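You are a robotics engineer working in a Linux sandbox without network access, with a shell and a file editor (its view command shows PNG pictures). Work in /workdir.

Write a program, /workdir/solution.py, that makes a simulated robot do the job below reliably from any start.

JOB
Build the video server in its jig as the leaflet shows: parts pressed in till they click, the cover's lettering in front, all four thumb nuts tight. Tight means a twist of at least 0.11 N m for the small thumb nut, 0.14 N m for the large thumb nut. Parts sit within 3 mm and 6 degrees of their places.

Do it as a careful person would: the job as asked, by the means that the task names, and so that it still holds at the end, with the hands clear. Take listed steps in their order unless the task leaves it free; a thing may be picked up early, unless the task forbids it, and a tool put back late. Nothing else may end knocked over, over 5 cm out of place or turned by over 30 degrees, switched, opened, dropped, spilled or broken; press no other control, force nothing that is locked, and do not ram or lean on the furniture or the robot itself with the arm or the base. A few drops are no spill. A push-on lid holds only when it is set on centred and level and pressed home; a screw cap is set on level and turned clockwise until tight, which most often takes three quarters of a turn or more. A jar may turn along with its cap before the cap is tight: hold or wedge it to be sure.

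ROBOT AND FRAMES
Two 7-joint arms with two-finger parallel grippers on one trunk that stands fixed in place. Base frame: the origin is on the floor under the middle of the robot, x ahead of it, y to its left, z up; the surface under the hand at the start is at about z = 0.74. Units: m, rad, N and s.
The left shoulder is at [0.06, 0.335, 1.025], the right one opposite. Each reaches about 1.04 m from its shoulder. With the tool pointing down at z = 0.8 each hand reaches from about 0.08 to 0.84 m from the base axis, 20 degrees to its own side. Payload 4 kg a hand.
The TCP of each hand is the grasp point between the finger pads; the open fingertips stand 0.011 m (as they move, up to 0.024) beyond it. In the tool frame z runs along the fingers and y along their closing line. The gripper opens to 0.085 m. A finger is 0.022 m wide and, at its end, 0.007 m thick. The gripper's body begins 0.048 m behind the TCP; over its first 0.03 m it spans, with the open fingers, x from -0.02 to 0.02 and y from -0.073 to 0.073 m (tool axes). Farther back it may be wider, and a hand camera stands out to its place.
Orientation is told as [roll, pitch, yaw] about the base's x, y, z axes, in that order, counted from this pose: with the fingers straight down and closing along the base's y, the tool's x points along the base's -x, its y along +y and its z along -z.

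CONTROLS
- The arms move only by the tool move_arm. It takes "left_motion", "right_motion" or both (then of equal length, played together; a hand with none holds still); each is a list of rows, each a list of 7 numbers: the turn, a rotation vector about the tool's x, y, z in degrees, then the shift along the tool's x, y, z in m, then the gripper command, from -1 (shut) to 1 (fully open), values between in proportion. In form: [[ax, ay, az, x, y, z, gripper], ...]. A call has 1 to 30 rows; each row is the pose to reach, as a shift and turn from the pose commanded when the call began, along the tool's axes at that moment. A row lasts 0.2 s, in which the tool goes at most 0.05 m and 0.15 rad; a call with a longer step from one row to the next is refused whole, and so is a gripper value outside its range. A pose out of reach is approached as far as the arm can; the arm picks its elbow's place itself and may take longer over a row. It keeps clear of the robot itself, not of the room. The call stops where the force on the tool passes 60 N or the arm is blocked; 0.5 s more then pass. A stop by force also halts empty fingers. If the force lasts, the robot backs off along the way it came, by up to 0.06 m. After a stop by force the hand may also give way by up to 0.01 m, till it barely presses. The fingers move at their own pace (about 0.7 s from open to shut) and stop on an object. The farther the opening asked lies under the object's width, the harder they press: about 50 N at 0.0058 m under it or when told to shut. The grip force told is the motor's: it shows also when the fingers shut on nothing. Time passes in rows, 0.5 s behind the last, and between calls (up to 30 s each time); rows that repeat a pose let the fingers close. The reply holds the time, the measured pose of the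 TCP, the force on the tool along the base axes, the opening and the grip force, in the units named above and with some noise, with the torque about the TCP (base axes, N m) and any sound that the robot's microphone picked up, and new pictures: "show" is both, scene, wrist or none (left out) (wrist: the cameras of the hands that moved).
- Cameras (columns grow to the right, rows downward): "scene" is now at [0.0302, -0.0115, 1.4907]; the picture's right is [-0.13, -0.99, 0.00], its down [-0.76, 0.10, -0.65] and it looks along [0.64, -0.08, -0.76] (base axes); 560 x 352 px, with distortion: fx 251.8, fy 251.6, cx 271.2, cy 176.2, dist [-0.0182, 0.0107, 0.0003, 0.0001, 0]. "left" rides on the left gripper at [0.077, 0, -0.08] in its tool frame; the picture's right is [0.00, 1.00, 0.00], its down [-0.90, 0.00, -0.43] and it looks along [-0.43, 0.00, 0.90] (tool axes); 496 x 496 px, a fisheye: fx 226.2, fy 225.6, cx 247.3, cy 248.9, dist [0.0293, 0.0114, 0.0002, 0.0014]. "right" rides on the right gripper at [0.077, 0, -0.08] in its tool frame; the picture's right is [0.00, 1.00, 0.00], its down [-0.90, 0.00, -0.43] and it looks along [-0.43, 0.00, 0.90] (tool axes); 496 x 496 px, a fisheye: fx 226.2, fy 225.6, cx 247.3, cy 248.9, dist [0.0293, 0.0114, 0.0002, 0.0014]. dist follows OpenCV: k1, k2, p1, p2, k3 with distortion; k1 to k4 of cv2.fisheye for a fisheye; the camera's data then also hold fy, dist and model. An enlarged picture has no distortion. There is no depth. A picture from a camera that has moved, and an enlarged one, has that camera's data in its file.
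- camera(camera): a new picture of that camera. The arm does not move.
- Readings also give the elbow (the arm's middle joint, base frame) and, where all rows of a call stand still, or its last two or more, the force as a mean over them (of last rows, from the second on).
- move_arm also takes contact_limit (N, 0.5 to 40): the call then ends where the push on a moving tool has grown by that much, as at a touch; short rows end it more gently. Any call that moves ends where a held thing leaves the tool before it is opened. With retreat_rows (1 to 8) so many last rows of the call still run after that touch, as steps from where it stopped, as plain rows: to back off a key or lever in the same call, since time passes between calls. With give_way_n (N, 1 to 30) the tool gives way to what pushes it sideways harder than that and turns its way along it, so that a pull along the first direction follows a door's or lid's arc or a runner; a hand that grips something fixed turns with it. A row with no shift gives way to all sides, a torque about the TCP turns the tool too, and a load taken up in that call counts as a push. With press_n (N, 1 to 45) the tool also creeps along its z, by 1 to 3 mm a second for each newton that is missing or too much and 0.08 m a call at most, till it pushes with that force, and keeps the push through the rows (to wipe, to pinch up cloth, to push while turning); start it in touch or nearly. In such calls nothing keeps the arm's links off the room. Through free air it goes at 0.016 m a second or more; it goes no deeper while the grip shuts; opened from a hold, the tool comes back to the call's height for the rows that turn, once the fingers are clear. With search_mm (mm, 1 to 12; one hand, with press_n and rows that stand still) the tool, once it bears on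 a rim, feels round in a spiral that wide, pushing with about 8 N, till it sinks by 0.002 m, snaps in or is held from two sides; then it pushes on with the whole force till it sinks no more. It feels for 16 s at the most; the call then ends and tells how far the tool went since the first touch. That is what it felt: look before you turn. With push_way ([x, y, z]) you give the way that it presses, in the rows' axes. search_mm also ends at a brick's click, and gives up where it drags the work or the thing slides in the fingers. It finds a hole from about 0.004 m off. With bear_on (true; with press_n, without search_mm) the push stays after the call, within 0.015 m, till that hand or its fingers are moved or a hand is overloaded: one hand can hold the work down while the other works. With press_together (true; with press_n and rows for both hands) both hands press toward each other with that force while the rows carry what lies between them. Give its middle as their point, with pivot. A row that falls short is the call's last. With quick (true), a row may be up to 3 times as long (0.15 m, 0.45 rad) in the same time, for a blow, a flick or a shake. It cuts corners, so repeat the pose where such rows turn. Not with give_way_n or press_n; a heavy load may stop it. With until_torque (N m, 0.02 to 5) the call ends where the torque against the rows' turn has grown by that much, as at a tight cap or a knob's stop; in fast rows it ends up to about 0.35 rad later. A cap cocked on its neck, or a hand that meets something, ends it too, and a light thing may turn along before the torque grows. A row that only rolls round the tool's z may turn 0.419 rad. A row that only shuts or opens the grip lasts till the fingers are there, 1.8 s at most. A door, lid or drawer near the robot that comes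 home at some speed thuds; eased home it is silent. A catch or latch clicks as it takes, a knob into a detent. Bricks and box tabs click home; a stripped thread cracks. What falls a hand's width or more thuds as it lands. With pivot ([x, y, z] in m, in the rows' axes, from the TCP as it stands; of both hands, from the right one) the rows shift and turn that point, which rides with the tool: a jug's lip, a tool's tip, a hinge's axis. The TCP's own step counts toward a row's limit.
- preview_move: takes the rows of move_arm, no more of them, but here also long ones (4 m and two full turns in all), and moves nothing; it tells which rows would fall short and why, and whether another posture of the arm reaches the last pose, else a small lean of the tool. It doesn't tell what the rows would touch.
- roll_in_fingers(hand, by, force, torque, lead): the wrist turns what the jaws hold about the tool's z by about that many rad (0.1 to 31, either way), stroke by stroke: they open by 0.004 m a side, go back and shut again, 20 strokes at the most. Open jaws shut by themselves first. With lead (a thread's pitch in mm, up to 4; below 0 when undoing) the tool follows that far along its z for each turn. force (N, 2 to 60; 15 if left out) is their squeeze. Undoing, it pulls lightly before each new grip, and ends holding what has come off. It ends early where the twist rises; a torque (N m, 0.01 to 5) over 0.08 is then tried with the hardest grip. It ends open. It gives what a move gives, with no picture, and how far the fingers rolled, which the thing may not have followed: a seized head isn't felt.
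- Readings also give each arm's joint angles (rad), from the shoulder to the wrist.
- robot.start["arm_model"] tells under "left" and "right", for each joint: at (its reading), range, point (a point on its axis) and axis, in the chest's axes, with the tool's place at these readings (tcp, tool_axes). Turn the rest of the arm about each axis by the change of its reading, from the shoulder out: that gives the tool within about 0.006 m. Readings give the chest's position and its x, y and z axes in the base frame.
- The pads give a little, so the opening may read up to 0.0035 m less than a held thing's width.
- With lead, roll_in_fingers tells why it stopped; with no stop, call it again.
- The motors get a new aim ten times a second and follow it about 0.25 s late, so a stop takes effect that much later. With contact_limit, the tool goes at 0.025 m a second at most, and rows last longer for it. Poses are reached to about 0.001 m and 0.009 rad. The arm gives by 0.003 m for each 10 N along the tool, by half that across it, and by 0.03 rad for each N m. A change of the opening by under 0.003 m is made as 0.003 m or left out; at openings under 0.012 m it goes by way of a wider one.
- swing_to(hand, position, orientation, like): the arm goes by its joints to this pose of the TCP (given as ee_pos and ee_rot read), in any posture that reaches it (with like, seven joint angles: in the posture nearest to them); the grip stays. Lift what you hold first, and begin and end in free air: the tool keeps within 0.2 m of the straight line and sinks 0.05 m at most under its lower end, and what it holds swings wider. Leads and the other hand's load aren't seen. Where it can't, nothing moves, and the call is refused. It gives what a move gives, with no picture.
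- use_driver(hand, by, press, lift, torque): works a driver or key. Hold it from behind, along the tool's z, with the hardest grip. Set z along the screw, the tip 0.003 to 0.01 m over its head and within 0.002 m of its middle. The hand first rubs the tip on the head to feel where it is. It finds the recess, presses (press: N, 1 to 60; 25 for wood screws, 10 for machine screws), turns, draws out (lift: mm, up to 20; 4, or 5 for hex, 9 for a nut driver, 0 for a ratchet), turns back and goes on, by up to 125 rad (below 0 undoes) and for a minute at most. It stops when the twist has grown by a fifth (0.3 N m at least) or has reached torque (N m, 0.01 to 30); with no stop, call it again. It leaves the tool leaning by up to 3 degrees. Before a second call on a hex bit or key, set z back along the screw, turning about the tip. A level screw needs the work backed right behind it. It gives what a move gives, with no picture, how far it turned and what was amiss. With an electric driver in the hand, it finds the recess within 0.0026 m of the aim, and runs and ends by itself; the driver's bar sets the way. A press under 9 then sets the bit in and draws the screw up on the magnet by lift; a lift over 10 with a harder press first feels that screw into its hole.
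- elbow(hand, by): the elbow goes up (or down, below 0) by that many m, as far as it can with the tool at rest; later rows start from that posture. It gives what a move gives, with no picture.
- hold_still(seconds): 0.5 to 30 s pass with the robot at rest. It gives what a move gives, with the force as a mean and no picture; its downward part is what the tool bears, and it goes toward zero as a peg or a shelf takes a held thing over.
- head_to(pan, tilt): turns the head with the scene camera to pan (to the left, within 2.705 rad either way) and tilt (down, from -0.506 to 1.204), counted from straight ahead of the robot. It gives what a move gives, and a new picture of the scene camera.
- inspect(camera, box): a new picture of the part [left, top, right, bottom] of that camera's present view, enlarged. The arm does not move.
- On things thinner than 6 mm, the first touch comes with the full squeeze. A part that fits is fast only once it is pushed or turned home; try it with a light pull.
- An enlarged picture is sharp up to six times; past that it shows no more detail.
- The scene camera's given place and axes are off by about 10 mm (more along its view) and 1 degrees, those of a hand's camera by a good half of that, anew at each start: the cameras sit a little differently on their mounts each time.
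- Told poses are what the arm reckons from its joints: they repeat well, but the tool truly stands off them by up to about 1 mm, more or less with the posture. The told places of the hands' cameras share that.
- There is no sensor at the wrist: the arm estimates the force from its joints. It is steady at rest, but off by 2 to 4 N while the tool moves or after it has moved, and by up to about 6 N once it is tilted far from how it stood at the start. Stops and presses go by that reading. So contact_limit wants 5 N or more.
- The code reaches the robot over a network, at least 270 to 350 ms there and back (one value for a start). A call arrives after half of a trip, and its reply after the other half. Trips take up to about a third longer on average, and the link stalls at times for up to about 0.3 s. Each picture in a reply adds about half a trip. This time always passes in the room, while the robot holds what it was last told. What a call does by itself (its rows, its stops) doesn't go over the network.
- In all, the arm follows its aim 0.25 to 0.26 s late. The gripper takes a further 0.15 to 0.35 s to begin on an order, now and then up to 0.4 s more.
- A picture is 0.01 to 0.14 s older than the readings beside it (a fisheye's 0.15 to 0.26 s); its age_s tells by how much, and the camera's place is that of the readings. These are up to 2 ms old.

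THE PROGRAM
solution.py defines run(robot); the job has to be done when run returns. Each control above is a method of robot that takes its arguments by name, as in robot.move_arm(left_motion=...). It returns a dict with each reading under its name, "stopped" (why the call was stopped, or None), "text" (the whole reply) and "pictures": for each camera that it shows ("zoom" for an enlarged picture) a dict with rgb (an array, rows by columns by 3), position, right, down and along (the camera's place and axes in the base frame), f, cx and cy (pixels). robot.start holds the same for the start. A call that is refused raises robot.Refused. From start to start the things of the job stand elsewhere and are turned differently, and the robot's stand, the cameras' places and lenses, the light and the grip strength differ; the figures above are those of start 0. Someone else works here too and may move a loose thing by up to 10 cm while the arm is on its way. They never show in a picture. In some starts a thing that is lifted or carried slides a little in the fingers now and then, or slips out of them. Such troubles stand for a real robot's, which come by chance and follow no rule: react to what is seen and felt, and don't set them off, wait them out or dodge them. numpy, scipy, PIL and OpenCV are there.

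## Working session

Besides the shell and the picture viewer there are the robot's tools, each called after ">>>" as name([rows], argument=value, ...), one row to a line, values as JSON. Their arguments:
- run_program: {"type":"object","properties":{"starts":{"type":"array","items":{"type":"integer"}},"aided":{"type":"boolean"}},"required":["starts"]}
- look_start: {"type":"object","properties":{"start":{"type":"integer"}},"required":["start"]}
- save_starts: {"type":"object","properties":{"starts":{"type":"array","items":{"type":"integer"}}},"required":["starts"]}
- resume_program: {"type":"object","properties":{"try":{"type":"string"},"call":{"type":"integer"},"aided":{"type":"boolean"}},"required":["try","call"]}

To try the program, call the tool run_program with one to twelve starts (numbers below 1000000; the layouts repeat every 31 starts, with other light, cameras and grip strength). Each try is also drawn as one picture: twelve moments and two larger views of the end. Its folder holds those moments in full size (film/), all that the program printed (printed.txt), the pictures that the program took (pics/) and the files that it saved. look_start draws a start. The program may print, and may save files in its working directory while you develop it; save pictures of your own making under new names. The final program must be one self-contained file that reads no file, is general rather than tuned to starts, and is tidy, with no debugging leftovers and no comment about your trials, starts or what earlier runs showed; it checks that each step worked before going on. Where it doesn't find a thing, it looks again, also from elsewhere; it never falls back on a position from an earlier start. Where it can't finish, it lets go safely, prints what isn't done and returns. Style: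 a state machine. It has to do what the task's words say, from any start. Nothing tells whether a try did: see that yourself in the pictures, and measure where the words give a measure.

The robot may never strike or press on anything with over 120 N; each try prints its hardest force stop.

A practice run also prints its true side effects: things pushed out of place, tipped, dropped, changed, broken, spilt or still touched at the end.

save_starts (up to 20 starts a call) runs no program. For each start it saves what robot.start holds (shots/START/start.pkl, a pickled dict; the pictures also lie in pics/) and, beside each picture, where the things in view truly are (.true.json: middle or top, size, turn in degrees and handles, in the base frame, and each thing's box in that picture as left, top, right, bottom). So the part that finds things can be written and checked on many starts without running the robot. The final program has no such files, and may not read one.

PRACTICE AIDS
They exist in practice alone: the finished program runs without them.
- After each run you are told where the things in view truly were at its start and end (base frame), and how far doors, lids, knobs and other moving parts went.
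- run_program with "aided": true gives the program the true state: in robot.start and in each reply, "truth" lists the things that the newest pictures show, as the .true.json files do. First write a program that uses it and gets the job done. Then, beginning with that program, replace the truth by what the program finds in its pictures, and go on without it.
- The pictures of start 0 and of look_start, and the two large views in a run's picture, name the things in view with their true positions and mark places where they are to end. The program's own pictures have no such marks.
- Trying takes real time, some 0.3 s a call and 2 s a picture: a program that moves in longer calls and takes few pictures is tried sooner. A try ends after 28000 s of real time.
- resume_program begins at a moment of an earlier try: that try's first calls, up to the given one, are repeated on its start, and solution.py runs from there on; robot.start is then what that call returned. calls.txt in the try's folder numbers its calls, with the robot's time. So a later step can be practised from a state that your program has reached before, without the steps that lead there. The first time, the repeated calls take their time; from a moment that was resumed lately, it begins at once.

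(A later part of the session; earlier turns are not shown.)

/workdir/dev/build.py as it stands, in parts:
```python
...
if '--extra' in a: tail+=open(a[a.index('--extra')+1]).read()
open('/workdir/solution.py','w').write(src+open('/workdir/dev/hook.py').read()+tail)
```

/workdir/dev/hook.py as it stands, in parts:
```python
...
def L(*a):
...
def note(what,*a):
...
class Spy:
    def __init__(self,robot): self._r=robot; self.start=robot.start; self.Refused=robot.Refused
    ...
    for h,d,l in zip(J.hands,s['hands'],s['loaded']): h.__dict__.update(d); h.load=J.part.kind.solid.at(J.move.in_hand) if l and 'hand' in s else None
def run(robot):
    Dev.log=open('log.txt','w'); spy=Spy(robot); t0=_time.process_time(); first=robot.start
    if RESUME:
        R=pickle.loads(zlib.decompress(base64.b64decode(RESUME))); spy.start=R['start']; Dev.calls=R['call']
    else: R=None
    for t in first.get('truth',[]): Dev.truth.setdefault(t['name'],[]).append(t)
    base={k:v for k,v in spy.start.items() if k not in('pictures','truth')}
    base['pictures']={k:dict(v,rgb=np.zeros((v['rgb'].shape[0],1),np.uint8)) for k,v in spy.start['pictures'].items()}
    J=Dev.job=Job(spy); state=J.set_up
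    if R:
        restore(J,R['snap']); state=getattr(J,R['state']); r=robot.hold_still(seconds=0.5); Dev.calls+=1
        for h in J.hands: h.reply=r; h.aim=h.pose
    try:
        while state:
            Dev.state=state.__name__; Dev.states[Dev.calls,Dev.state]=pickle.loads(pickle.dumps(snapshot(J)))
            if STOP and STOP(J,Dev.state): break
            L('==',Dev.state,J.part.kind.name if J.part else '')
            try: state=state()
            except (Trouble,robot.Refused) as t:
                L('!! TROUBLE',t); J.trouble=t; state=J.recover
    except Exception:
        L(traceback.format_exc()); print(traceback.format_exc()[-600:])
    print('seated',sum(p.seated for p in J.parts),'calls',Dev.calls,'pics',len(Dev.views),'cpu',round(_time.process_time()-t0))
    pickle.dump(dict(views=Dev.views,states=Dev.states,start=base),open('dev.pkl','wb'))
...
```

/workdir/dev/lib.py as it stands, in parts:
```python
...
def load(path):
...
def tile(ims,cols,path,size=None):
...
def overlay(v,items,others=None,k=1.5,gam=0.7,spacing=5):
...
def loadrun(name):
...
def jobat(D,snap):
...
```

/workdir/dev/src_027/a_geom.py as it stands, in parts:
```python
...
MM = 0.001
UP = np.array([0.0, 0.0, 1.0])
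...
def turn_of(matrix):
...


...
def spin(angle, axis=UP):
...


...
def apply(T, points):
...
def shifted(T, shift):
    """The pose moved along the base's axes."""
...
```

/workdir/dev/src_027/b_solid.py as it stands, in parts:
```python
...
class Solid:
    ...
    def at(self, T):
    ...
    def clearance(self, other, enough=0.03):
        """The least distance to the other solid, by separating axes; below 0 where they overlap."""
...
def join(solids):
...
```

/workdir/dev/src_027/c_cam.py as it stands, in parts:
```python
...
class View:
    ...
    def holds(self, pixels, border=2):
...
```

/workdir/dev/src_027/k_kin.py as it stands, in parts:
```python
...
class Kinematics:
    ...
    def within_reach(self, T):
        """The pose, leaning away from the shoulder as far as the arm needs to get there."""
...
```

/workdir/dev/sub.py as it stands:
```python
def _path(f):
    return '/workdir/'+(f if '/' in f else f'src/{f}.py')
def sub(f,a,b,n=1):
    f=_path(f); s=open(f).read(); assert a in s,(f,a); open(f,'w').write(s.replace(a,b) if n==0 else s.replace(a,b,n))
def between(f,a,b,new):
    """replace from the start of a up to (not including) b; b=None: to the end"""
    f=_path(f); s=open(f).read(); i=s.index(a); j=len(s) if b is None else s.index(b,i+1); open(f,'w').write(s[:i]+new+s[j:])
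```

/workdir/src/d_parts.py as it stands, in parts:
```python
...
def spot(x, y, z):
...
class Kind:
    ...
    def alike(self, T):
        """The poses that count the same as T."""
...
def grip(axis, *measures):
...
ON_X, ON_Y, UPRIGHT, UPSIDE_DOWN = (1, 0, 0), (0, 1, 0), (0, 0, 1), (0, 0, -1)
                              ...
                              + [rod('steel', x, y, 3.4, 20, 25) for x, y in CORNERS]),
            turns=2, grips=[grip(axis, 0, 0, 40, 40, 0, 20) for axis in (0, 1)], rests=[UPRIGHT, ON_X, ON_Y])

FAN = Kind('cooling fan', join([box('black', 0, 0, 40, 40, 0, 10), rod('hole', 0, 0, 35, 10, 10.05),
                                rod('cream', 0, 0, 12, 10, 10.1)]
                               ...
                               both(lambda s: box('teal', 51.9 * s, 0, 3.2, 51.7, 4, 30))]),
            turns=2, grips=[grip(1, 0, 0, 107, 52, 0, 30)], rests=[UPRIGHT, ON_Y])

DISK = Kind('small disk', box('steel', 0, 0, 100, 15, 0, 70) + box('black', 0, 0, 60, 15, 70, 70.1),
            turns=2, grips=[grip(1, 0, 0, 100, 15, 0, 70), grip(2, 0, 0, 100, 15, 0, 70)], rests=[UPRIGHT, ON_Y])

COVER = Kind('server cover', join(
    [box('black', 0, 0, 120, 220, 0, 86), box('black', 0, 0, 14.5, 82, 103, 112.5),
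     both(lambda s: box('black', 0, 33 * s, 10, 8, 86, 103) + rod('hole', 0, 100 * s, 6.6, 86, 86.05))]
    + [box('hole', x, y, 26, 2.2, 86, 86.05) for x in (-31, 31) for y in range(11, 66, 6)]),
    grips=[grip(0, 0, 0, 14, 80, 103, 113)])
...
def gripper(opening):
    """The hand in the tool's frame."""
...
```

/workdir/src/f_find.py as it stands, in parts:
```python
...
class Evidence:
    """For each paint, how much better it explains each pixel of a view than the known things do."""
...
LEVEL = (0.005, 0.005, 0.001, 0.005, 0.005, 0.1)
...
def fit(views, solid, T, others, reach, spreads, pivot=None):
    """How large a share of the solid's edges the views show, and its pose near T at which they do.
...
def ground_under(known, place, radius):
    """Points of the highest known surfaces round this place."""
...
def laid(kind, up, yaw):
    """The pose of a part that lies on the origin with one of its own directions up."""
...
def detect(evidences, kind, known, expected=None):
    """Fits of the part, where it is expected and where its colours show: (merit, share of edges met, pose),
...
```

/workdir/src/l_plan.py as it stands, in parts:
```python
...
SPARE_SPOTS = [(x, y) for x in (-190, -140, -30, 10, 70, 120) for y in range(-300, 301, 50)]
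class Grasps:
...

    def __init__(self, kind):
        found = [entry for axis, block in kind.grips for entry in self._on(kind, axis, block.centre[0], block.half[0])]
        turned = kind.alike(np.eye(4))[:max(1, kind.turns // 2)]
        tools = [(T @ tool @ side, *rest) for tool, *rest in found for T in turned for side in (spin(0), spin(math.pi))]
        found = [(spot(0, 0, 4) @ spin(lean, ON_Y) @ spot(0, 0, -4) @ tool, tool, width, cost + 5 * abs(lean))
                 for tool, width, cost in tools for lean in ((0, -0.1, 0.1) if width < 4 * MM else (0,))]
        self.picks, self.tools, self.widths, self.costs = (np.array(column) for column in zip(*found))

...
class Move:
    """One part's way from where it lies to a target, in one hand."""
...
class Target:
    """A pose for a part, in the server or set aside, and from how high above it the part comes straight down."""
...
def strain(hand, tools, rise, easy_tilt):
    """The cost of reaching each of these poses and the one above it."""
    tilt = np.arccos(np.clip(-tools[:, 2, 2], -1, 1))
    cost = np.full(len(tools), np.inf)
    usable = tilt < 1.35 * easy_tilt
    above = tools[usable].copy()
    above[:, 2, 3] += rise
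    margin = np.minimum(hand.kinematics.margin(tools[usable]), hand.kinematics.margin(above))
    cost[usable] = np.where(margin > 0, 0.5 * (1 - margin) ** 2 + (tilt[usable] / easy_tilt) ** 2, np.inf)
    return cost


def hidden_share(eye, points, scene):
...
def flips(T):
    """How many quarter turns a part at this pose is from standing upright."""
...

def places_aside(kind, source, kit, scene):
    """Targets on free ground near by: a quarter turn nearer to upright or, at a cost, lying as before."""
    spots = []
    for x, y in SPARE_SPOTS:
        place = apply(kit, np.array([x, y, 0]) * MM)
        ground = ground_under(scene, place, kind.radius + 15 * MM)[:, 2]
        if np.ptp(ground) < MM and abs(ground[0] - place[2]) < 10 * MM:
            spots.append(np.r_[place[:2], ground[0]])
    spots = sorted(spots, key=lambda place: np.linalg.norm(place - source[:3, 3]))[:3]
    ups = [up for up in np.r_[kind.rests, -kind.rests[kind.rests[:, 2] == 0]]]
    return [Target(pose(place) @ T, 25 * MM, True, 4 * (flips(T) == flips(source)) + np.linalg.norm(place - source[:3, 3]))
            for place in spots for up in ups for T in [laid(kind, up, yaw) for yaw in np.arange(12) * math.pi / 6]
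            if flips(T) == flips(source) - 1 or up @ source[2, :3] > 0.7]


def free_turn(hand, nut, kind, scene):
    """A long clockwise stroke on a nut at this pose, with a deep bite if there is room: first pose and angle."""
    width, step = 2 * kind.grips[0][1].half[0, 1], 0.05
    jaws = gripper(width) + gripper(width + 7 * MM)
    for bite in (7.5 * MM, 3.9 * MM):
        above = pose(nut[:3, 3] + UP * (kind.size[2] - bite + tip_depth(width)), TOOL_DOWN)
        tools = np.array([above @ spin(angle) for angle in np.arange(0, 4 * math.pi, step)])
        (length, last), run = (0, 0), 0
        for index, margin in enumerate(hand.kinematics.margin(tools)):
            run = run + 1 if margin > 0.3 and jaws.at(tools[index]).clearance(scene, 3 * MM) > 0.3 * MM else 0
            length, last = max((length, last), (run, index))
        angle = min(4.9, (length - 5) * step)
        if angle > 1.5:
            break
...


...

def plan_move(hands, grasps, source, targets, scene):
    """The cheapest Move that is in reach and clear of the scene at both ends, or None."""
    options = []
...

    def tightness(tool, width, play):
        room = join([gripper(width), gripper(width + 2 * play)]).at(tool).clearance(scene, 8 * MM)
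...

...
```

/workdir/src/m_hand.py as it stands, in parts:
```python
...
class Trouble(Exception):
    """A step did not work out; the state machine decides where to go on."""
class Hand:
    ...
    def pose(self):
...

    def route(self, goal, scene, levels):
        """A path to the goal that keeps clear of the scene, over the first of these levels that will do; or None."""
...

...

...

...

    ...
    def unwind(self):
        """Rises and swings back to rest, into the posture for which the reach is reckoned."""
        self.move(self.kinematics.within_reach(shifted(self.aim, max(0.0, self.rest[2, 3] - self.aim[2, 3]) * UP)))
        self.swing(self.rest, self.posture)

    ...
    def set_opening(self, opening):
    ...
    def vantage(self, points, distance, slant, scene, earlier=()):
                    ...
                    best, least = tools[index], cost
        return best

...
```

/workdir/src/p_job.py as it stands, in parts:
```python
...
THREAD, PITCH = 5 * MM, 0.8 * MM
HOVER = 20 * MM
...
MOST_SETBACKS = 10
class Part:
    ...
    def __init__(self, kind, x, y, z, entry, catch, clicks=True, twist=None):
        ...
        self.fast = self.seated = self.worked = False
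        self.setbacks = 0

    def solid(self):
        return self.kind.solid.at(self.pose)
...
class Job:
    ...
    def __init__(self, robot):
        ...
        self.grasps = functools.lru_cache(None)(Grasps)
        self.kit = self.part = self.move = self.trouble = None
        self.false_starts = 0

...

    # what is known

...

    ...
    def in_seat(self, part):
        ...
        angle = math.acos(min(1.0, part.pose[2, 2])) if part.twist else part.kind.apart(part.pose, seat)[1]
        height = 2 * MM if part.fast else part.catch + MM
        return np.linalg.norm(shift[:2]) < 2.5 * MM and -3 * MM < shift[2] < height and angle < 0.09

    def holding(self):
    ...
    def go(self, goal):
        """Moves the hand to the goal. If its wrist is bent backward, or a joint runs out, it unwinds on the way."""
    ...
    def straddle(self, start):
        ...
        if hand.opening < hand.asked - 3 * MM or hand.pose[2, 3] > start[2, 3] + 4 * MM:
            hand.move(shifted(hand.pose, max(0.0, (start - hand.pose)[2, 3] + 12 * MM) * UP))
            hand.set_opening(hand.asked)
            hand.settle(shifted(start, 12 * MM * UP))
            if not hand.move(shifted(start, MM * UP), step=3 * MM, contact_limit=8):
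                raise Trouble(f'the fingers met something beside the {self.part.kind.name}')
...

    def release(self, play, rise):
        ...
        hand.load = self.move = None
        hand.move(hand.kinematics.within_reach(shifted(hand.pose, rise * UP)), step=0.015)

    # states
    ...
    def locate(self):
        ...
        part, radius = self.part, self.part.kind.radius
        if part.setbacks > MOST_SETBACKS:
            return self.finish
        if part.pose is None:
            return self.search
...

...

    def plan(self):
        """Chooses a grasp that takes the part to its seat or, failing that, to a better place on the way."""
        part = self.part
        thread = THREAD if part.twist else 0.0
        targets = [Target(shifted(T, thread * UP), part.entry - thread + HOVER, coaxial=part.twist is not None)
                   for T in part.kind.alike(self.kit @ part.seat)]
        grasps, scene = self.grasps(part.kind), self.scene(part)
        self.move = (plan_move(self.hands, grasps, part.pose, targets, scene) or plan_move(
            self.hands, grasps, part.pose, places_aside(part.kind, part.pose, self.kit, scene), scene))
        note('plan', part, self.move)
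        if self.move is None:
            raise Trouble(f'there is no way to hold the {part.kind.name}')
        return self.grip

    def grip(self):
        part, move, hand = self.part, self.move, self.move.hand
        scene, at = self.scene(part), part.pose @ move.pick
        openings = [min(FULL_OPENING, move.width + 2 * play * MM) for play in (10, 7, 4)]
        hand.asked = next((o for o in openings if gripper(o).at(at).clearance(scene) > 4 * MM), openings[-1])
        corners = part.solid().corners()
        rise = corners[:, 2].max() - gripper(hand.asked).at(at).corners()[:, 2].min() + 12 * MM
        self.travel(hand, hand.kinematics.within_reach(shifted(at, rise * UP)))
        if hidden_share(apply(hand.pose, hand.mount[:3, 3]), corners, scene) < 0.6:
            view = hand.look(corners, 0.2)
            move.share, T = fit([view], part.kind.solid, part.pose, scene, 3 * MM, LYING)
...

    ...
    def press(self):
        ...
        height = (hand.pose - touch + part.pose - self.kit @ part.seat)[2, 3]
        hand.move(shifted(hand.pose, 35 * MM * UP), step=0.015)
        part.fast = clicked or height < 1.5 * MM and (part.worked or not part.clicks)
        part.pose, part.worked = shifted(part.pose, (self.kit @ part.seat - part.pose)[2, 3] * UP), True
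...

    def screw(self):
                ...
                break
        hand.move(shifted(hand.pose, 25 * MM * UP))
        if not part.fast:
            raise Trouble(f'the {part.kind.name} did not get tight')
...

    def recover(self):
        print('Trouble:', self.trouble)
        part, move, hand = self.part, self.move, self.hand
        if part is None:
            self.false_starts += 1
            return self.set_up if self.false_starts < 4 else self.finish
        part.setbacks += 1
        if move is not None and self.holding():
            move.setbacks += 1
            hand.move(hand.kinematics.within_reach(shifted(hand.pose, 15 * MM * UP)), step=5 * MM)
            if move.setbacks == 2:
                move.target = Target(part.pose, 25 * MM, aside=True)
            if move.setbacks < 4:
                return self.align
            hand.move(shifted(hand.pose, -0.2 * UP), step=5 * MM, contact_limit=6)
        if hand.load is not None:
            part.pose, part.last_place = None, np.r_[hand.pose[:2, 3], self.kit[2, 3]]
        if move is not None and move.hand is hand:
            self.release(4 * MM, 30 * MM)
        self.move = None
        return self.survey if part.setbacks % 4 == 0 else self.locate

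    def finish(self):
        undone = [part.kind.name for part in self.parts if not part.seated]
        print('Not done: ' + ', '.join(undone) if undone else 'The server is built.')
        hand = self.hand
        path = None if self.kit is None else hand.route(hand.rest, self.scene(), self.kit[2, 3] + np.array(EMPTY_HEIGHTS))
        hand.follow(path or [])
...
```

```bash
cd /workdir && cat > dev/p.py <<'EOF'
exec(open('/workdir/dev/sub.py').read())
sub('d_parts',"rests=[UPRIGHT, ON_X, ON_Y])\n\nFAN","rests=[UPRIGHT, ON_X, ON_Y, UPSIDE_DOWN])\n\nFAN")
sub('d_parts',"grips=[grip(1, 0, 0, 107, 52, 0, 30)], rests=[UPRIGHT, ON_Y])","grips=[grip(1, 0, 0, 107, 52, 0, 30), grip(2, 0, 0, 107, 52, 0, 30)],\n            rests=[UPRIGHT, ON_Y, UPSIDE_DOWN])")
sub('d_parts',"grip(2, 0, 0, 100, 15, 0, 70)], rests=[UPRIGHT, ON_Y])","grip(2, 0, 0, 100, 15, 0, 70)],\n            rests=[UPRIGHT, ON_Y, ON_X])")
sub('d_parts',"grips=[grip(1, 0, 0, 107, 52, 0, 30), grip(2, 0, 0, 107, 52, 0, 30)],\n            rests","grips=[grip(1, 0, 0, 107, 52, 0, 30)], rests")
sub('l_plan','''    def __init__(self, kind):
        found =''','''    def __init__(self, kind):
        self.kind = kind
        found =''')
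between('l_plan','def places_aside','def free_turn','''def places_aside(kind, source, kit, scene):
    """Targets on free ground near by. It costs more to get no nearer to upright, and most to lie as before."""
    spots = []
    for x, y in SPARE_SPOTS:
        place = apply(kit, np.array([x, y, 0]) * MM)
        ground = ground_under(scene, place, kind.radius + 15 * MM)[:, 2]
        if np.ptp(ground) < MM and abs(ground[0] - place[2]) < 10 * MM:
            spots.append((np.linalg.norm(place - source[:3, 3]), np.r_[place[:2], ground[0]]))
    stands = kind.size.min() > 5 * MM
    lies = [(laid(kind, up, yaw), up @ source[2, :3] > 0.7) for up in np.r_[kind.rests, -kind.rests[kind.rests[:, 2] == 0]]
            for yaw in np.arange(12) * math.pi / 6]
    return [Target(pose(place) @ T, 25 * MM, True, distance + 2 * (flips(T) == flips(source)) + 2 * as_before)
            for distance, place in sorted(spots, key=lambda spot: spot[0])[:3] for T, as_before in lies
            if flips(T) <= flips(source) and (stands or flips(T))]


''')
between('l_plan','def plan_move','        usable =','''def plan_move(hands, grasps, source, targets, scene, failures=()):
    """The cheapest Move that is in reach and clear of the scene at both ends, and unlike those that failed; or None."""
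    options, picks = [], source @ grasps.picks
    for hand in hands:
        picking = grasps.costs + strain(hand, picks, 12 * MM, 0.8)
        for failed_hand, failed_pick in failures:
            picking += 0.5 * (failed_hand is hand) * ((picks[:, :3, :3] * failed_pick[:3, :3]).sum((1, 2)) > 2.7)
''')
between('l_plan','    def tightness','    return best','''    def tightness(T, tool, width, play):
        """Beside a part that lies flat, the fingertips may graze the ground."""
        graze = 2 * MM * (np.abs(T[2, :3]) @ grasps.kind.size < 5 * MM)
        jaws = (gripper(width) + gripper(width + 2 * play)).at(shifted(T @ tool, graze * UP))
        room = jaws.clearance(scene, 8 * MM)
        return np.inf if room < 1.2 * MM else 1.2 * MM / room

    best, least, at_source = None, np.inf, {}
    for cost, index, hand, target in sorted(options, key=lambda option: option[0]):
        if cost + 0.3 >= least:
            break
        if index not in at_source:
            eye = apply(picks[index], hand.mount[:3, 3]) + 0.025 * UP
            at_source[index] = (tightness(source, grasps.picks[index], grasps.widths[index], 4 * MM)
                                + 0.6 * hidden_share(eye, source[None, :3, 3] + 0.01 * UP, scene))
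        if cost + at_source[index] < least:
            cost += at_source[index] + tightness(target.pose, grasps.tools[index], grasps.widths[index], 3 * MM)
            if cost < least:
                best, least = Move(hand, grasps, index, target), cost
''')
sub('p_job',"        self.setbacks = 0\n\n    def solid","        self.setbacks, self.failures = 0, []\n\n    def solid")
between('p_job','        self.kit = self.part','    # what is known','''        self.kit = self.part = self.move = None
        self.false_starts = 0

    def run(self):
        state = self.set_up
        while state:
            try:
                state = state()
            except (Trouble, ValueError, self.robot.Refused) as trouble:
                state = self.after(trouble, state)

    def after(self, trouble, state):
        """Counts a setback, and tells in which state to go on."""
        print('Trouble:', trouble)
        if state == self.finish:
            return None
        if self.part is None:
            self.false_starts += 1
            return self.set_up if self.false_starts < 4 else self.finish
        self.part.setbacks += 1
        return self.recover if self.part.setbacks <= MOST_SETBACKS else self.finish

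''')
sub('p_job','''        height = 2 * MM if part.fast else part.catch + MM
        return np.linalg.norm(shift[:2]) < 2.5 * MM and -3 * MM < shift[2] < height and angle < 0.09''','''        height = 2.8 * MM if part.fast else part.catch + MM
        return np.linalg.norm(shift[:2]) < 2.8 * MM and -3 * MM < shift[2] < height and angle < 0.1''')
sub('p_job','''        if part.setbacks > MOST_SETBACKS:
            return self.finish
''','')
between('p_job','    def plan(self','    def grip(self','''    def plan(self):
        """Chooses a grasp that takes the part to its seat or, failing that, to a place from which one does."""
        part = self.part
        grasps, scene, thread = self.grasps(part.kind), self.scene(part), THREAD if part.twist else 0.0
        seats = [Target(shifted(T, thread * UP), part.entry - thread + HOVER, coaxial=part.twist is not None)
                 for T in part.kind.alike(self.kit @ part.seat)]
        self.move = plan_move(self.hands, grasps, part.pose, seats, scene, part.failures)
        if self.move is None:
            places = places_aside(part.kind, part.pose, self.kit, scene)
            for _ in range(6):
                move = plan_move(self.hands, grasps, part.pose, places, scene, part.failures)
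                if move is None:
                    break
                if plan_move(self.hands, grasps, move.target.pose, seats, scene):
                    self.move = move
                    break
                self.move = self.move or move
                places.remove(move.target)
        note('plan', part, self.move)
        if self.move is None:
            raise Trouble(f'there is no way to hold the {part.kind.name}')
        return self.grip

''')
sub('p_job','''            hand.move(shifted(hand.pose, max(0.0, (start - hand.pose)[2, 3] + 12 * MM) * UP))
            hand.set_opening(hand.asked)
''','''            hand.set_opening(hand.asked)
            hand.move(shifted(hand.pose, max(0.0, (start - hand.pose)[2, 3] + 12 * MM) * UP))
''')
between('p_job','    def recover(self','def run(robot)','''    def recover(self):
        """A part still held is tried again, then put back; one that is lost is looked for under the hand."""
        part, move, hand = self.part, self.move, self.hand
        if move is not None and self.holding():
            move.setbacks += 1
            hand.rise(15 * MM)
            if move.setbacks == 2:
                part.failures.append((hand, part.pose @ move.pick))
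                move.target = Target(part.pose, 25 * MM, aside=True)
            if move.setbacks < 4:
                return self.align
        elif move is not None and hand.load is None:
            part.failures.append((move.hand, part.pose @ move.pick))
        if hand.load is not None:
            part.pose, part.last_place = None, np.r_[hand.pose[:2, 3], self.kit[2, 3]]
        self.let_go()
        return self.survey if part.setbacks % 4 == 0 else self.locate

    def finish(self):
        undone = [part.kind.name for part in self.parts if not part.seated]
        print('Not done: ' + ', '.join(undone) if undone else 'The server is built.')
        self.let_go()
        if self.kit is not None:
            self.go(self.hand.rest)


''')
sub('p_job','''        hand.move(hand.kinematics.within_reach(shifted(hand.pose, rise * UP)), step=0.015)
''','''        hand.rise(rise, 0.015)

    def let_go(self):
        """Gives up the move, setting down first whatever the hand holds."""
        hand = self.hand
        if self.move is not None and self.move.hand is hand:
            if self.holding():
                hand.move(shifted(hand.pose, -0.3 * UP), step=5 * MM, contact_limit=6)
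            self.release(4 * MM, 30 * MM)
        self.move = None
''')
sub('m_hand','''    def route(self''','''    def rise(self, height, step=5 * MM):
        return self.move(self.kinematics.within_reach(shifted(self.pose, height * UP)), step)

    def route(self''')
sub('m_hand',"        self.move(self.kinematics.within_reach(shifted(self.aim, max(0.0, self.rest[2, 3] - self.aim[2, 3]) * UP)))\n","        self.rise(max(0.0, (self.rest - self.pose)[2, 3]), 0.04)\n")
sub('p_job',"        hand.move(shifted(hand.pose, 35 * MM * UP), step=0.015)\n","        hand.rise(35 * MM, 0.015)\n")
sub('p_job',"        hand.move(shifted(hand.pose, 25 * MM * UP))\n","        hand.rise(25 * MM, 0.015)\n")
sub('p_job',"            hand.move(shifted(hand.pose, max(0.0, (start - hand.pose)[2, 3] + 12 * MM) * UP))\n","            hand.rise(max(0.0, (start - hand.pose)[2, 3] + 12 * MM))\n")
sub('dev/hook.py',"L('!! TROUBLE',t); J.trouble=t; state=J.recover","L('!! TROUBLE',t); state=J.after(t,state)")
EOF
python dev/p.py && python dev/t.py | cut -c1-170 | head -16; cat > dev/t2.py <<'EOF'
import json,glob
import numpy as np
for s in range(20):
    T=json.load(open(glob.glob(f'/workdir/shots/{s}/**/*scene*.true.json',recursive=True)[0]))
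    T=T if isinstance(T,list) else T.get('things',T)
    if s==0: print(T[0])
    print(s,[(t['name'],t.get('yaw',t.get('turn'))) for t in T if 'cover' in t['name'] or 'chassis' in t['name'] or 'jig' in t['name']])
EOF
python dev/t2.py
```

```text
023_start0 55 main board right tool [42.      6.3833 30.5677] z [ 0. -0. -1.] y [1. 0. 0.] w 16.0  [0, 0] 0.8
023_start0 74 small thumb nut left tool [-0.      0.     28.0842] z [ 0.  0. -1.] y [0. 1. 0.] w 15.0  [0, 0] 0.4
023_start0 112 small thumb nut right tool [-0.     -0.     30.0842] z [ 0.  0. -1.] y [ 1. -0.  0.] w 15.0  [0, 0] 0.3
023_start0 164 power block left tool [ 0.      9.7843 44.519 ] z [ 0.     -0.2588 -0.9659] y [1. 0. 0.] w 32.0  [51, 15] 0.3
023_start0 187 network card left tool [ 0.     21.7541 29.2745] z [ 0.     -0.9239 -0.3827] y [-1. -0.  0.] w 44.0 aside [35, 68] 0.4
023_start0 203 network card left tool [-0.      0.     41.0056] z [ 0.  0. -1.] y [0. 1. 0.] w 10.0  [0, 0] 0.2
023_start0 227 memory module left tool [ 3.7843  0.     41.7169] z [-0.0998 -0.     -0.995 ] y [-0.995  -0.      0.0998] w 3.0  [5, 6] 0.7
023_start0 242 memory module right tool [ 0.      0.     37.9063] z [ 0. -0. -1.] y [1. 0. 0.] w 3.0  [0, 0] 0.5
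023_start0 265 heat sink right tool [25.7055  0.     36.0213] z [-0.5    0.    -0.866] y [0. 1. 0.] w 40.0  [30, 30] 1.4
023_start0 295 cooling fan right tool [-0.     0.    27.183] z [ 0.  0. -1.] y [ 0. -1.  0.] w 40.0  [0, 0] 0.6
023_start0 319 disk cage right tool [33.6678  0.     37.9354] z [ 0.1305  0.     -0.9914] y [ 0. -1.  0.] w 52.0  [8, 7] 0.5
023_start0 350 small disk right tool [-24.38     0.      80.0592] z [ 0.  0. -1.] y [ 0. -1.  0.] w 15.0  [0, 0] 0.7
023_start0 372 small disk right tool [-0.      0.     89.5592] z [ 0.  0. -1.] y [0. 1. 0.] w 15.0  [0, 0] 0.9
023_start0 393 server cover left tool [  0.       1.3388 118.1691] z [ 0.     -0.1305 -0.9914] y [1. 0. 0.] w 14.0  [8, 8] 0.4
023_start0 412 large thumb nut right tool [-0.     -0.     28.9589] z [ 0.  0. -1.] y [ 0.5   -0.866  0.   ] w 18.6  [0, 0] 0.3
023_start0 451 large thumb nut right tool [-0.     -0.     26.9589] z [ 0.  0. -1.] y [-1.  0.  0.] w 18.6  [0, 0] 0.2
{'name': 'main board', 'centre': [0.742, -0.051, 0.766], 'size': [0.114, 0.1, 0.016], 'yaw': 89.0, 'tilt': 0, 'foot_top_z': [0.758, 0.774], 'box': [246, 149, 276, 170]}
0 [('server cover', -90.0), ('server chassis', -90.0)]
1 [('server cover', -90.0), ('server chassis', -90.0)]
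2 [('server cover', -90.0), ('server chassis', -90.0)]
3 [('server cover', -90.0), ('server chassis', -90.0)]
4 [('server cover', -90.0), ('server chassis', -90.0)]
5 [('server cover', -90.0), ('server chassis', -90.0)]
6 [('server cover', -90.0), ('server chassis', -90.0)]
7 [('server cover', -90.0), ('server chassis', -90.0)]
8 [('server cover', -90.0), ('server chassis', -90.0)]
9 [('server cover', -90.0), ('server chassis', -90.0)]
10 [('server cover', -90.0), ('server chassis', -90.0)]
11 [('server cover', -90.0), ('server chassis', -90.0)]
12 [('server cover', -90.0), ('server chassis', -90.0)]
13 [('server cover', -90.0), ('server chassis', -90.0)]
14 [('server cover', -90.0), ('server chassis', -90.0)]
15 [('server cover', -90.0), ('server chassis', -90.0)]
16 [('server cover', -90.0), ('server chassis', -90.0)]
17 [('server cover', -90.0), ('server chassis', -90.0)]
18 [('server cover', -90.0), ('server chassis', -90.0)]
19 [('server cover', -90.0), ('server chassis', -90.0)]
```

```bash
cd /workdir && cat > dev/t2.py <<'EOF'
exec(open('/workdir/dev/lib.py').read())
ims=[]
for run in ('023_start0','022_start19'):
    V,D=loadrun(run)
    vs=[v for v in V if v.state=='locate' and v.o['snap']['part']==11][:2]
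    snap=dict(vs[0].o['snap'],move=None); J=jobat(D,snap); part=J.part; known=J.scene(part)
    E=[Evidence(v,known+v.hand) for v in vs]
    f=detect(E,COVER,known,part.pose)
    print(run,[(round(m,3),round(s,3),round(float(np.degrees(turn_of(T)[2])))) for m,s,T in f])
    T=f[0][2]
    for U in (T,T@spin(np.pi)):
        print(fit(vs,COVER.solid,U,known,2.5*MM,LEVEL)[0])
    ims+=[overlay(v,[(COVER.solid,T)],k=1) for v in vs]
tile(ims,4,'v/a.png',450)
ims=[]
for s in range(20):
    p=glob.glob(f'/workdir/shots/{s}/**/*left*.png',recursive=True)[0]
    ims.append(cv2.imread(p)[...,::-1][20:260,200:440])
tile(ims,7,'v/b.png',240)
EOF
python dev/t2.py
```

```text
Traceback (most recent call last):
  File "/workdir/dev/t2.py", line 8, in <module>
    f=detect(E,COVER,known,part.pose)
  File "/workdir/src/f_find.py", line 285, in detect
    share, T = snap(near, kind.solid, T, max(4 * MM, 0.12 * kind.radius), 0.15, np.clip(kind.radius / 25, MM, 2 * MM))
               ~~~~^^^^^^^^^^^^^^^^^^^^^^^^^^^^^^^^^^^^^^^^^^^^^^^^^^^^^^^^^^^^^^^^^^^^^^^^^^^^^^^^^^^^^^^^^^^^^^^^^^^
TypeError: 'dict' object is not callable
```

View /workdir/v/a.png

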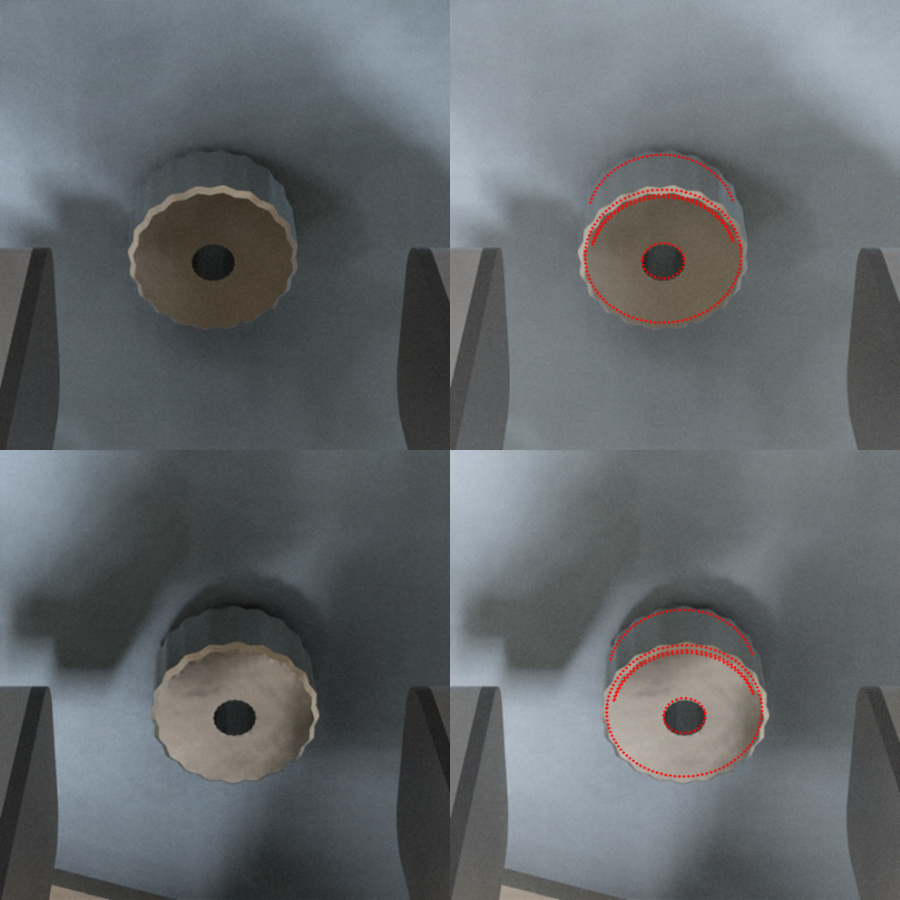

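View /workdir/v/b.png

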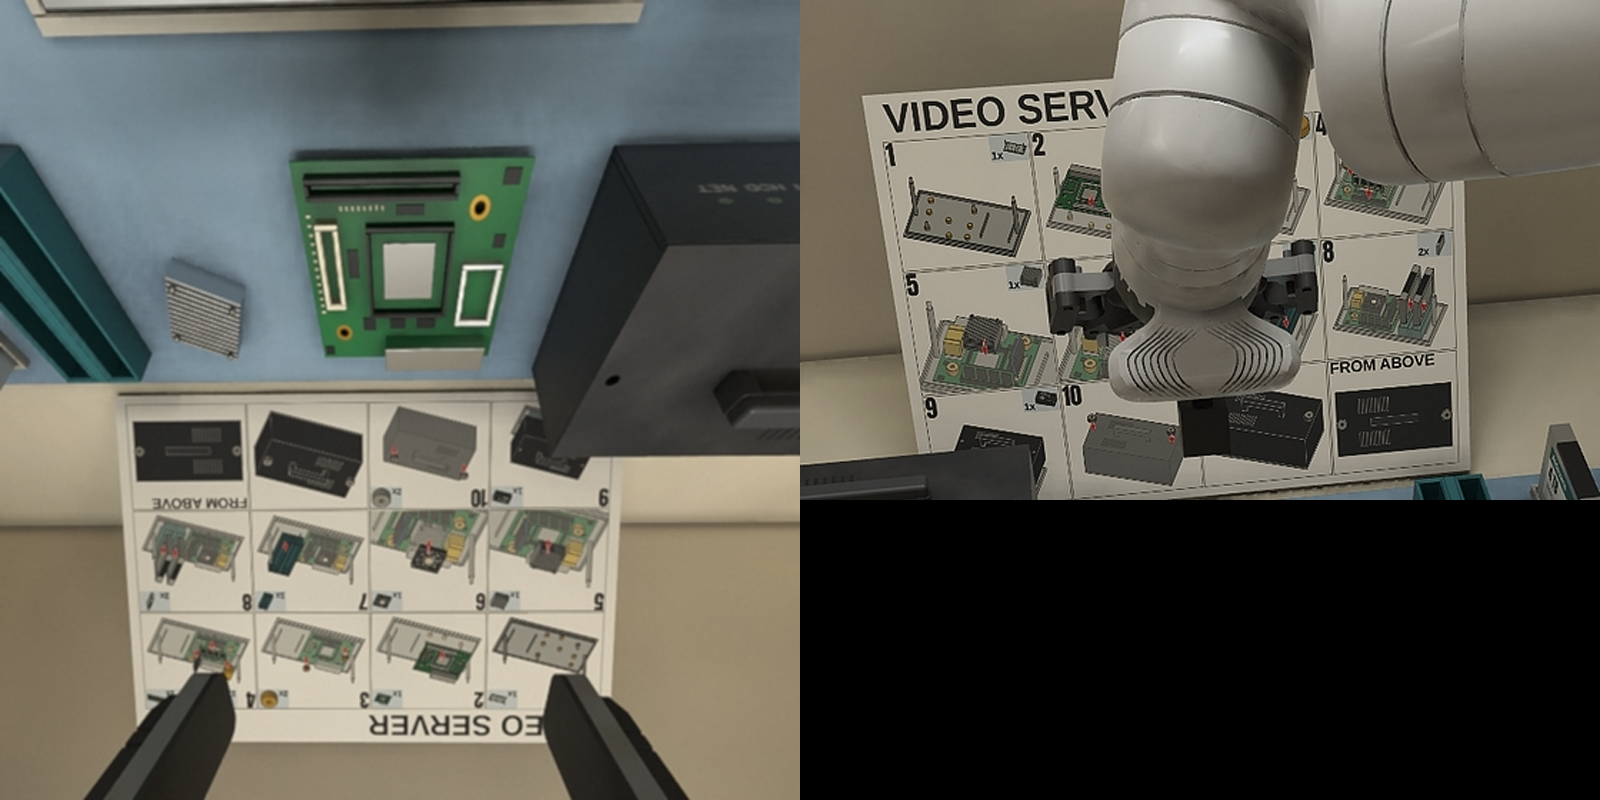

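```bash
cd /workdir && sed -i 's/snap=dict(vs\[0\].o\[.snap.\],move=None); J=jobat(D,snap)/sn=dict(vs[0].o["snap"],move=None); J=jobat(D,sn)/' dev/t2.py && python dev/t2.py
```

```text
023_start0 [(np.float64(1.114), 0.728, 0), (np.float64(1.113), 0.726, 0), (np.float64(1.066), 0.729, 0), (np.float64(0.824), 0.437, 180), (np.float64(0.772), 0.433, 180)]
0.7280702457106705
0.43458501352171997
022_start19 [(np.float64(1.054), 0.745, 0), (np.float64(1.053), 0.744, 0), (np.float64(1.004), 0.745, 0), (np.float64(0.765), 0.456, 180), (np.float64(0.709), 0.454, 180)]
0.744654739502091
0.4550755565352818
```

View /workdir/v/a.png

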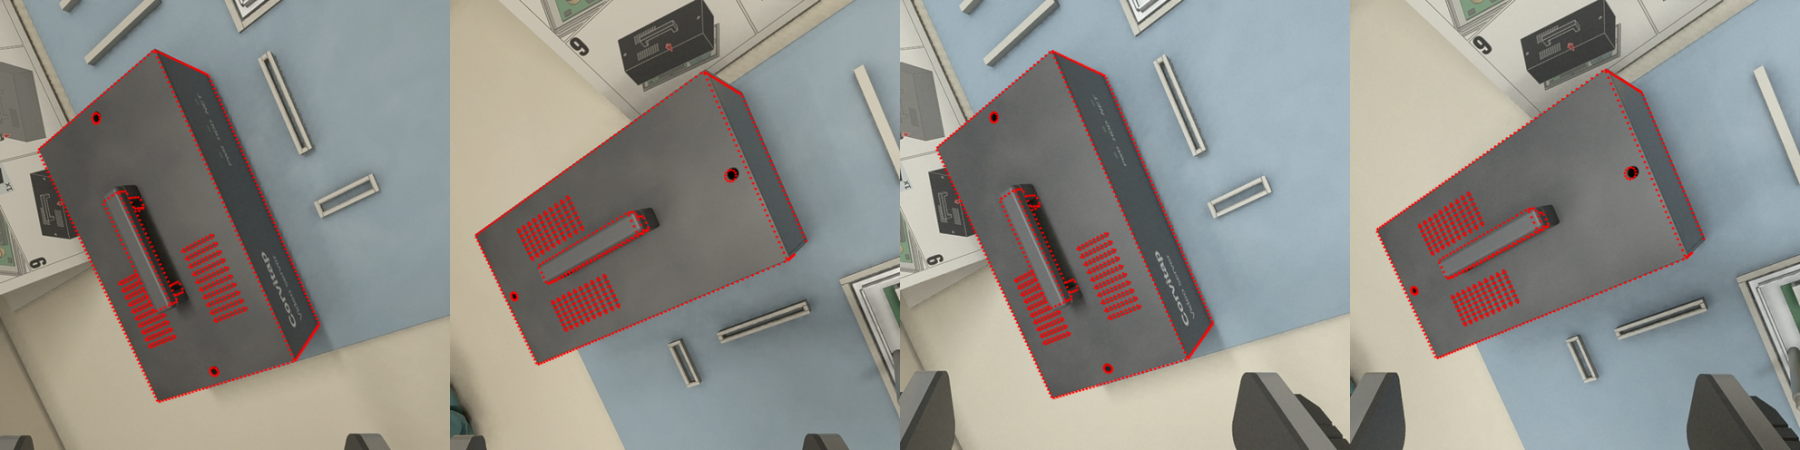

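```bash
cd /workdir && python dev/build.py --limit 2400 && python -c "import ast;ast.parse(open('solution.py').read())"
```

```text
(no output)
```

>>> run_program(starts=[8,19,1], aided=true)

```text
start 8: the program ran to its end; ended at 1671 s after 607 calls; force stops 0; side effects: none; picture: runs/028_start8/film.png
truly, at the start (base frame, m): main board middle [0.73, -0.04, 0.766], turned -90.0 degrees; server cover middle [0.74, 0.165, 0.804], turned -90.0 degrees; small thumb nut middle [0.599, 0.061, 0.753], turned 5.0 degrees; small thumb nut middle [0.58, 0.13, 0.753], turned -90.0 degrees; heat sink middle [0.705, -0.183, 0.76], turned 43.0 degrees; memory module middle [0.635, 0.11, 0.763], turned -90.0 degrees; network card middle [0.69, 0.297, 0.753], turned 96.0 degrees; power block middle [0.6, 0.251, 0.758], turned -16.0 degrees; cooling fan middle [0.745, -0.443, 0.752], turned -37.0 degrees; disk cage middle [0.707, -0.259, 0.763], turned -83.0 degrees; small disk middle [0.735, -0.33, 0.783], turned -90.0 degrees; small disk middle [0.735, -0.39, 0.783], turned -90.0 degrees; large thumb nut middle [0.6, -0.225, 0.754], turned -90.0 degrees; large thumb nut middle [0.61, -0.276, 0.754], turned 0.0 degrees; server chassis middle [0.58, -0.07, 0.797], turned -90.0 degrees; server kit board middle [0.655, -0.07, 0.749], turned -90.0 degrees
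truly, at the end (base frame, m): main board middle [0.577, -0.035, 0.766], turned -90.0 degrees; server cover middle [0.578, -0.07, 0.808], turned -90.0 degrees; small thumb nut middle [0.546, 0.001, 0.765], turned 145.0 degrees; small thumb nut middle [0.61, -0.075, 0.765], turned -134.0 degrees; heat sink middle [0.573, -0.035, 0.774], turned 90.0 degrees; memory module middle [0.535, -0.049, 0.775], turned -90.0 degrees; network card middle [0.568, -0.078, 0.781], turned 90.0 degrees; power block middle [0.585, 0.006, 0.773], turned 90.0 degrees; disk cage middle [0.578, -0.131, 0.767], turned -90.0 degrees; small disk middle [0.578, -0.146, 0.791], turned -89.0 degrees; small disk middle [0.578, -0.116, 0.791], turned 91.0 degrees; large thumb nut middle [0.578, -0.169, 0.843], turned 43.0 degrees; large thumb nut middle [0.578, 0.031, 0.843], turned -13.0 degrees
Trouble: the hand did not get through: stopped in row 19 (left hand): the held thing left the tool; the commanded pose is now the measured one
Trouble: the memory module did not come up
Trouble: the heat sink did not come up
The server is built.
seated 14 calls 607 pics 112 cpu 203

start 19: the program ran to its end; ended at 1202 s after 492 calls; force stops 0; side effects: none; picture: runs/028_start19/film.png
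truly, at the start (base frame, m): main board middle [0.73, -0.04, 0.766], turned -90.0 degrees; server cover middle [0.74, 0.165, 0.804], turned -90.0 degrees; small thumb nut middle [0.58, 0.08, 0.753], turned -90.0 degrees; small thumb nut middle [0.58, 0.13, 0.753], turned -90.0 degrees; heat sink middle [0.78, -0.139, 0.76], turned -103.0 degrees; memory module middle [0.635, 0.11, 0.763], turned -90.0 degrees; network card middle [0.587, 0.285, 0.753], turned 76.0 degrees; power block middle [0.627, 0.25, 0.761], turned -90.0 degrees; cooling fan middle [0.568, -0.351, 0.753], turned -31.0 degrees; disk cage middle [0.73, -0.25, 0.763], turned -90.0 degrees; small disk middle [0.735, -0.33, 0.783], turned -90.0 degrees; small disk middle [0.735, -0.39, 0.783], turned -90.0 degrees; large thumb nut middle [0.617, -0.226, 0.754], turned -152.0 degrees; large thumb nut middle [0.6, -0.275, 0.754], turned -90.0 degrees; server chassis middle [0.58, -0.07, 0.797], turned -90.0 degrees; server kit board middle [0.655, -0.07, 0.749], turned -90.0 degrees
truly, at the end (base frame, m): main board middle [0.573, -0.037, 0.766], turned -89.0 degrees; server cover middle [0.731, 0.167, 0.804], turned -89.0 degrees; small thumb nut middle [0.606, -0.076, 0.765], turned -171.0 degrees; small thumb nut middle [0.541, -0.002, 0.765], turned -41.0 degrees; heat sink middle [0.775, -0.137, 0.76], turned -102.0 degrees; memory module middle [0.54, -0.051, 0.775], turned -90.0 degrees; network card middle [0.565, -0.08, 0.78], turned 91.0 degrees; power block middle [0.58, 0.004, 0.773], turned 91.0 degrees; cooling fan middle [0.566, -0.352, 0.753], turned -30.0 degrees; disk cage middle [0.727, -0.249, 0.763], turned -89.0 degrees; small disk middle [0.733, -0.329, 0.783], turned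 -89.0 degrees; small disk middle [0.734, -0.389, 0.783], turned -89.0 degrees; large thumb nut middle [0.613, -0.226, 0.754], turned -151.0 degrees; large thumb nut middle [0.597, -0.275, 0.754], turned -89.0 degrees
Trouble: the memory module did not come up
Trouble: the hand did not get through: stopped in row 1 (left hand): the held thing left the tool; the commanded pose is now the measured one
Trouble: the memory module did not come up
Trouble: the memory module did not click
Trouble: the memory module has moved
Trouble: the memory module is not where it was
Trouble: the memory module is not where it was
Trouble: the memory module did not click
Trouble: the memory module has moved
Trouble: the memory module is not where it was
Trouble: there is no way to hold the memory module
Not done: memory module, heat sink, cooling fan, disk cage, small disk, small disk, server cover, large thumb nut, large thumb nut
seated 5 calls 492 pics 104 cpu 279

start 1: the program ran to its end; ended at 2401 s after 1104 calls; force stops 0; side effects: nv nut1 is still touched; picture: runs/028_start1/film.png
truly, at the start (base frame, m): main board middle [0.73, -0.04, 0.766], turned -90.0 degrees; server cover middle [0.74, 0.165, 0.804], turned -90.0 degrees; small thumb nut middle [0.58, 0.08, 0.753], turned -90.0 degrees; small thumb nut middle [0.58, 0.13, 0.753], turned -90.0 degrees; heat sink middle [0.749, -0.166, 0.76], turned 157.0 degrees; memory module middle [0.635, 0.11, 0.763], turned -90.0 degrees; network card middle [0.693, 0.315, 0.749], turned 90.0 degrees; power block middle [0.584, 0.293, 0.758], turned 108.0 degrees; cooling fan middle [0.807, -0.438, 0.753], turned 86.0 degrees; disk cage middle [0.73, -0.25, 0.763], turned -90.0 degrees; small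 disk middle [0.735, -0.33, 0.783], turned -90.0 degrees; small disk middle [0.735, -0.39, 0.783], turned -90.0 degrees; large thumb nut middle [0.6, -0.225, 0.754], turned -90.0 degrees; large thumb nut middle [0.6, -0.275, 0.754], turned -90.0 degrees; server chassis middle [0.58, -0.07, 0.797], turned -90.0 degrees; server kit board middle [0.655, -0.07, 0.749], turned -90.0 degrees
truly, at the end (base frame, m): main board middle [0.581, -0.035, 0.766], turned -90.0 degrees; server cover middle [0.74, 0.165, 0.804], turned -90.0 degrees; small thumb nut middle [0.58, 0.08, 0.753], turned -90.0 degrees; small thumb nut middle [0.701, -0.121, 0.754], turned -20.0 degrees; heat sink middle [0.749, -0.166, 0.76], turned 157.0 degrees; memory module middle [0.635, 0.11, 0.763], turned -90.0 degrees; network card middle [0.693, 0.316, 0.749], turned 90.0 degrees; power block middle [0.584, 0.293, 0.758], turned 109.0 degrees; cooling fan middle [0.807, -0.438, 0.753], turned 86.0 degrees; disk cage middle [0.73, -0.25, 0.763], turned -90.0 degrees; small disk middle [0.735, -0.33, 0.783], turned -90.0 degrees; small disk middle [0.735, -0.39, 0.783], turned -90.0 degrees; large thumb nut middle [0.6, -0.225, 0.754], turned -90.0 degrees; large thumb nut middle [0.6, -0.275, 0.754], turned -90.0 degrees; server kit board middle [0.655, -0.07, 0.749], turned -90.0 degrees; server chassis middle [0.58, -0.07, 0.797], turned -90.0 degrees
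Trouble: the hand did not get through: stopped in row 8 (left hand): the held thing left the tool; the commanded pose is now the measured one
Trouble: the small thumb nut does not seem to be in its place
Trouble: the hand did not get through: stopped in row 9 (right hand): the held thing left the tool; the commanded pose is now the measured one
Trouble: the hand did not get through: stopped in row 7 (right hand): the held thing left the tool; the commanded pose is now the measured one
*k); o=mmdeg(offset(self.pose,poses[-1]))
    ~~~~~^^^^^^^^^^^^^^^^^^^
  File "solution.py", line 1128, in send
    self.call(self.robot.move_arm, **{self.name + '_motion': np.round(rows, 6).tolist()}, **options)
    ~~~~~~~~~^^^^^^^^^^^^^^^^^^^^^^^^^^^^^^^^^^^^^^^^^^^^^^^^^^^^^^^^^^^^^^^^^^^^^^^^^^^^^^^^^^^^^^^
  File "solution.py", line 1133, in call
    self.reply = control(**arguments)
                 ~~~~~~~^^^^^^^^^^^^^
  File "solution.py", line 1896, in call
    if Dev.t>LIMIT: raise SystemError('time limit')
                    ^^^^^^^^^^^^^^^^^^^^^^^^^^^^^^^
SystemError: time limit

seated 1 calls 1104 pics 238 cpu 494
```

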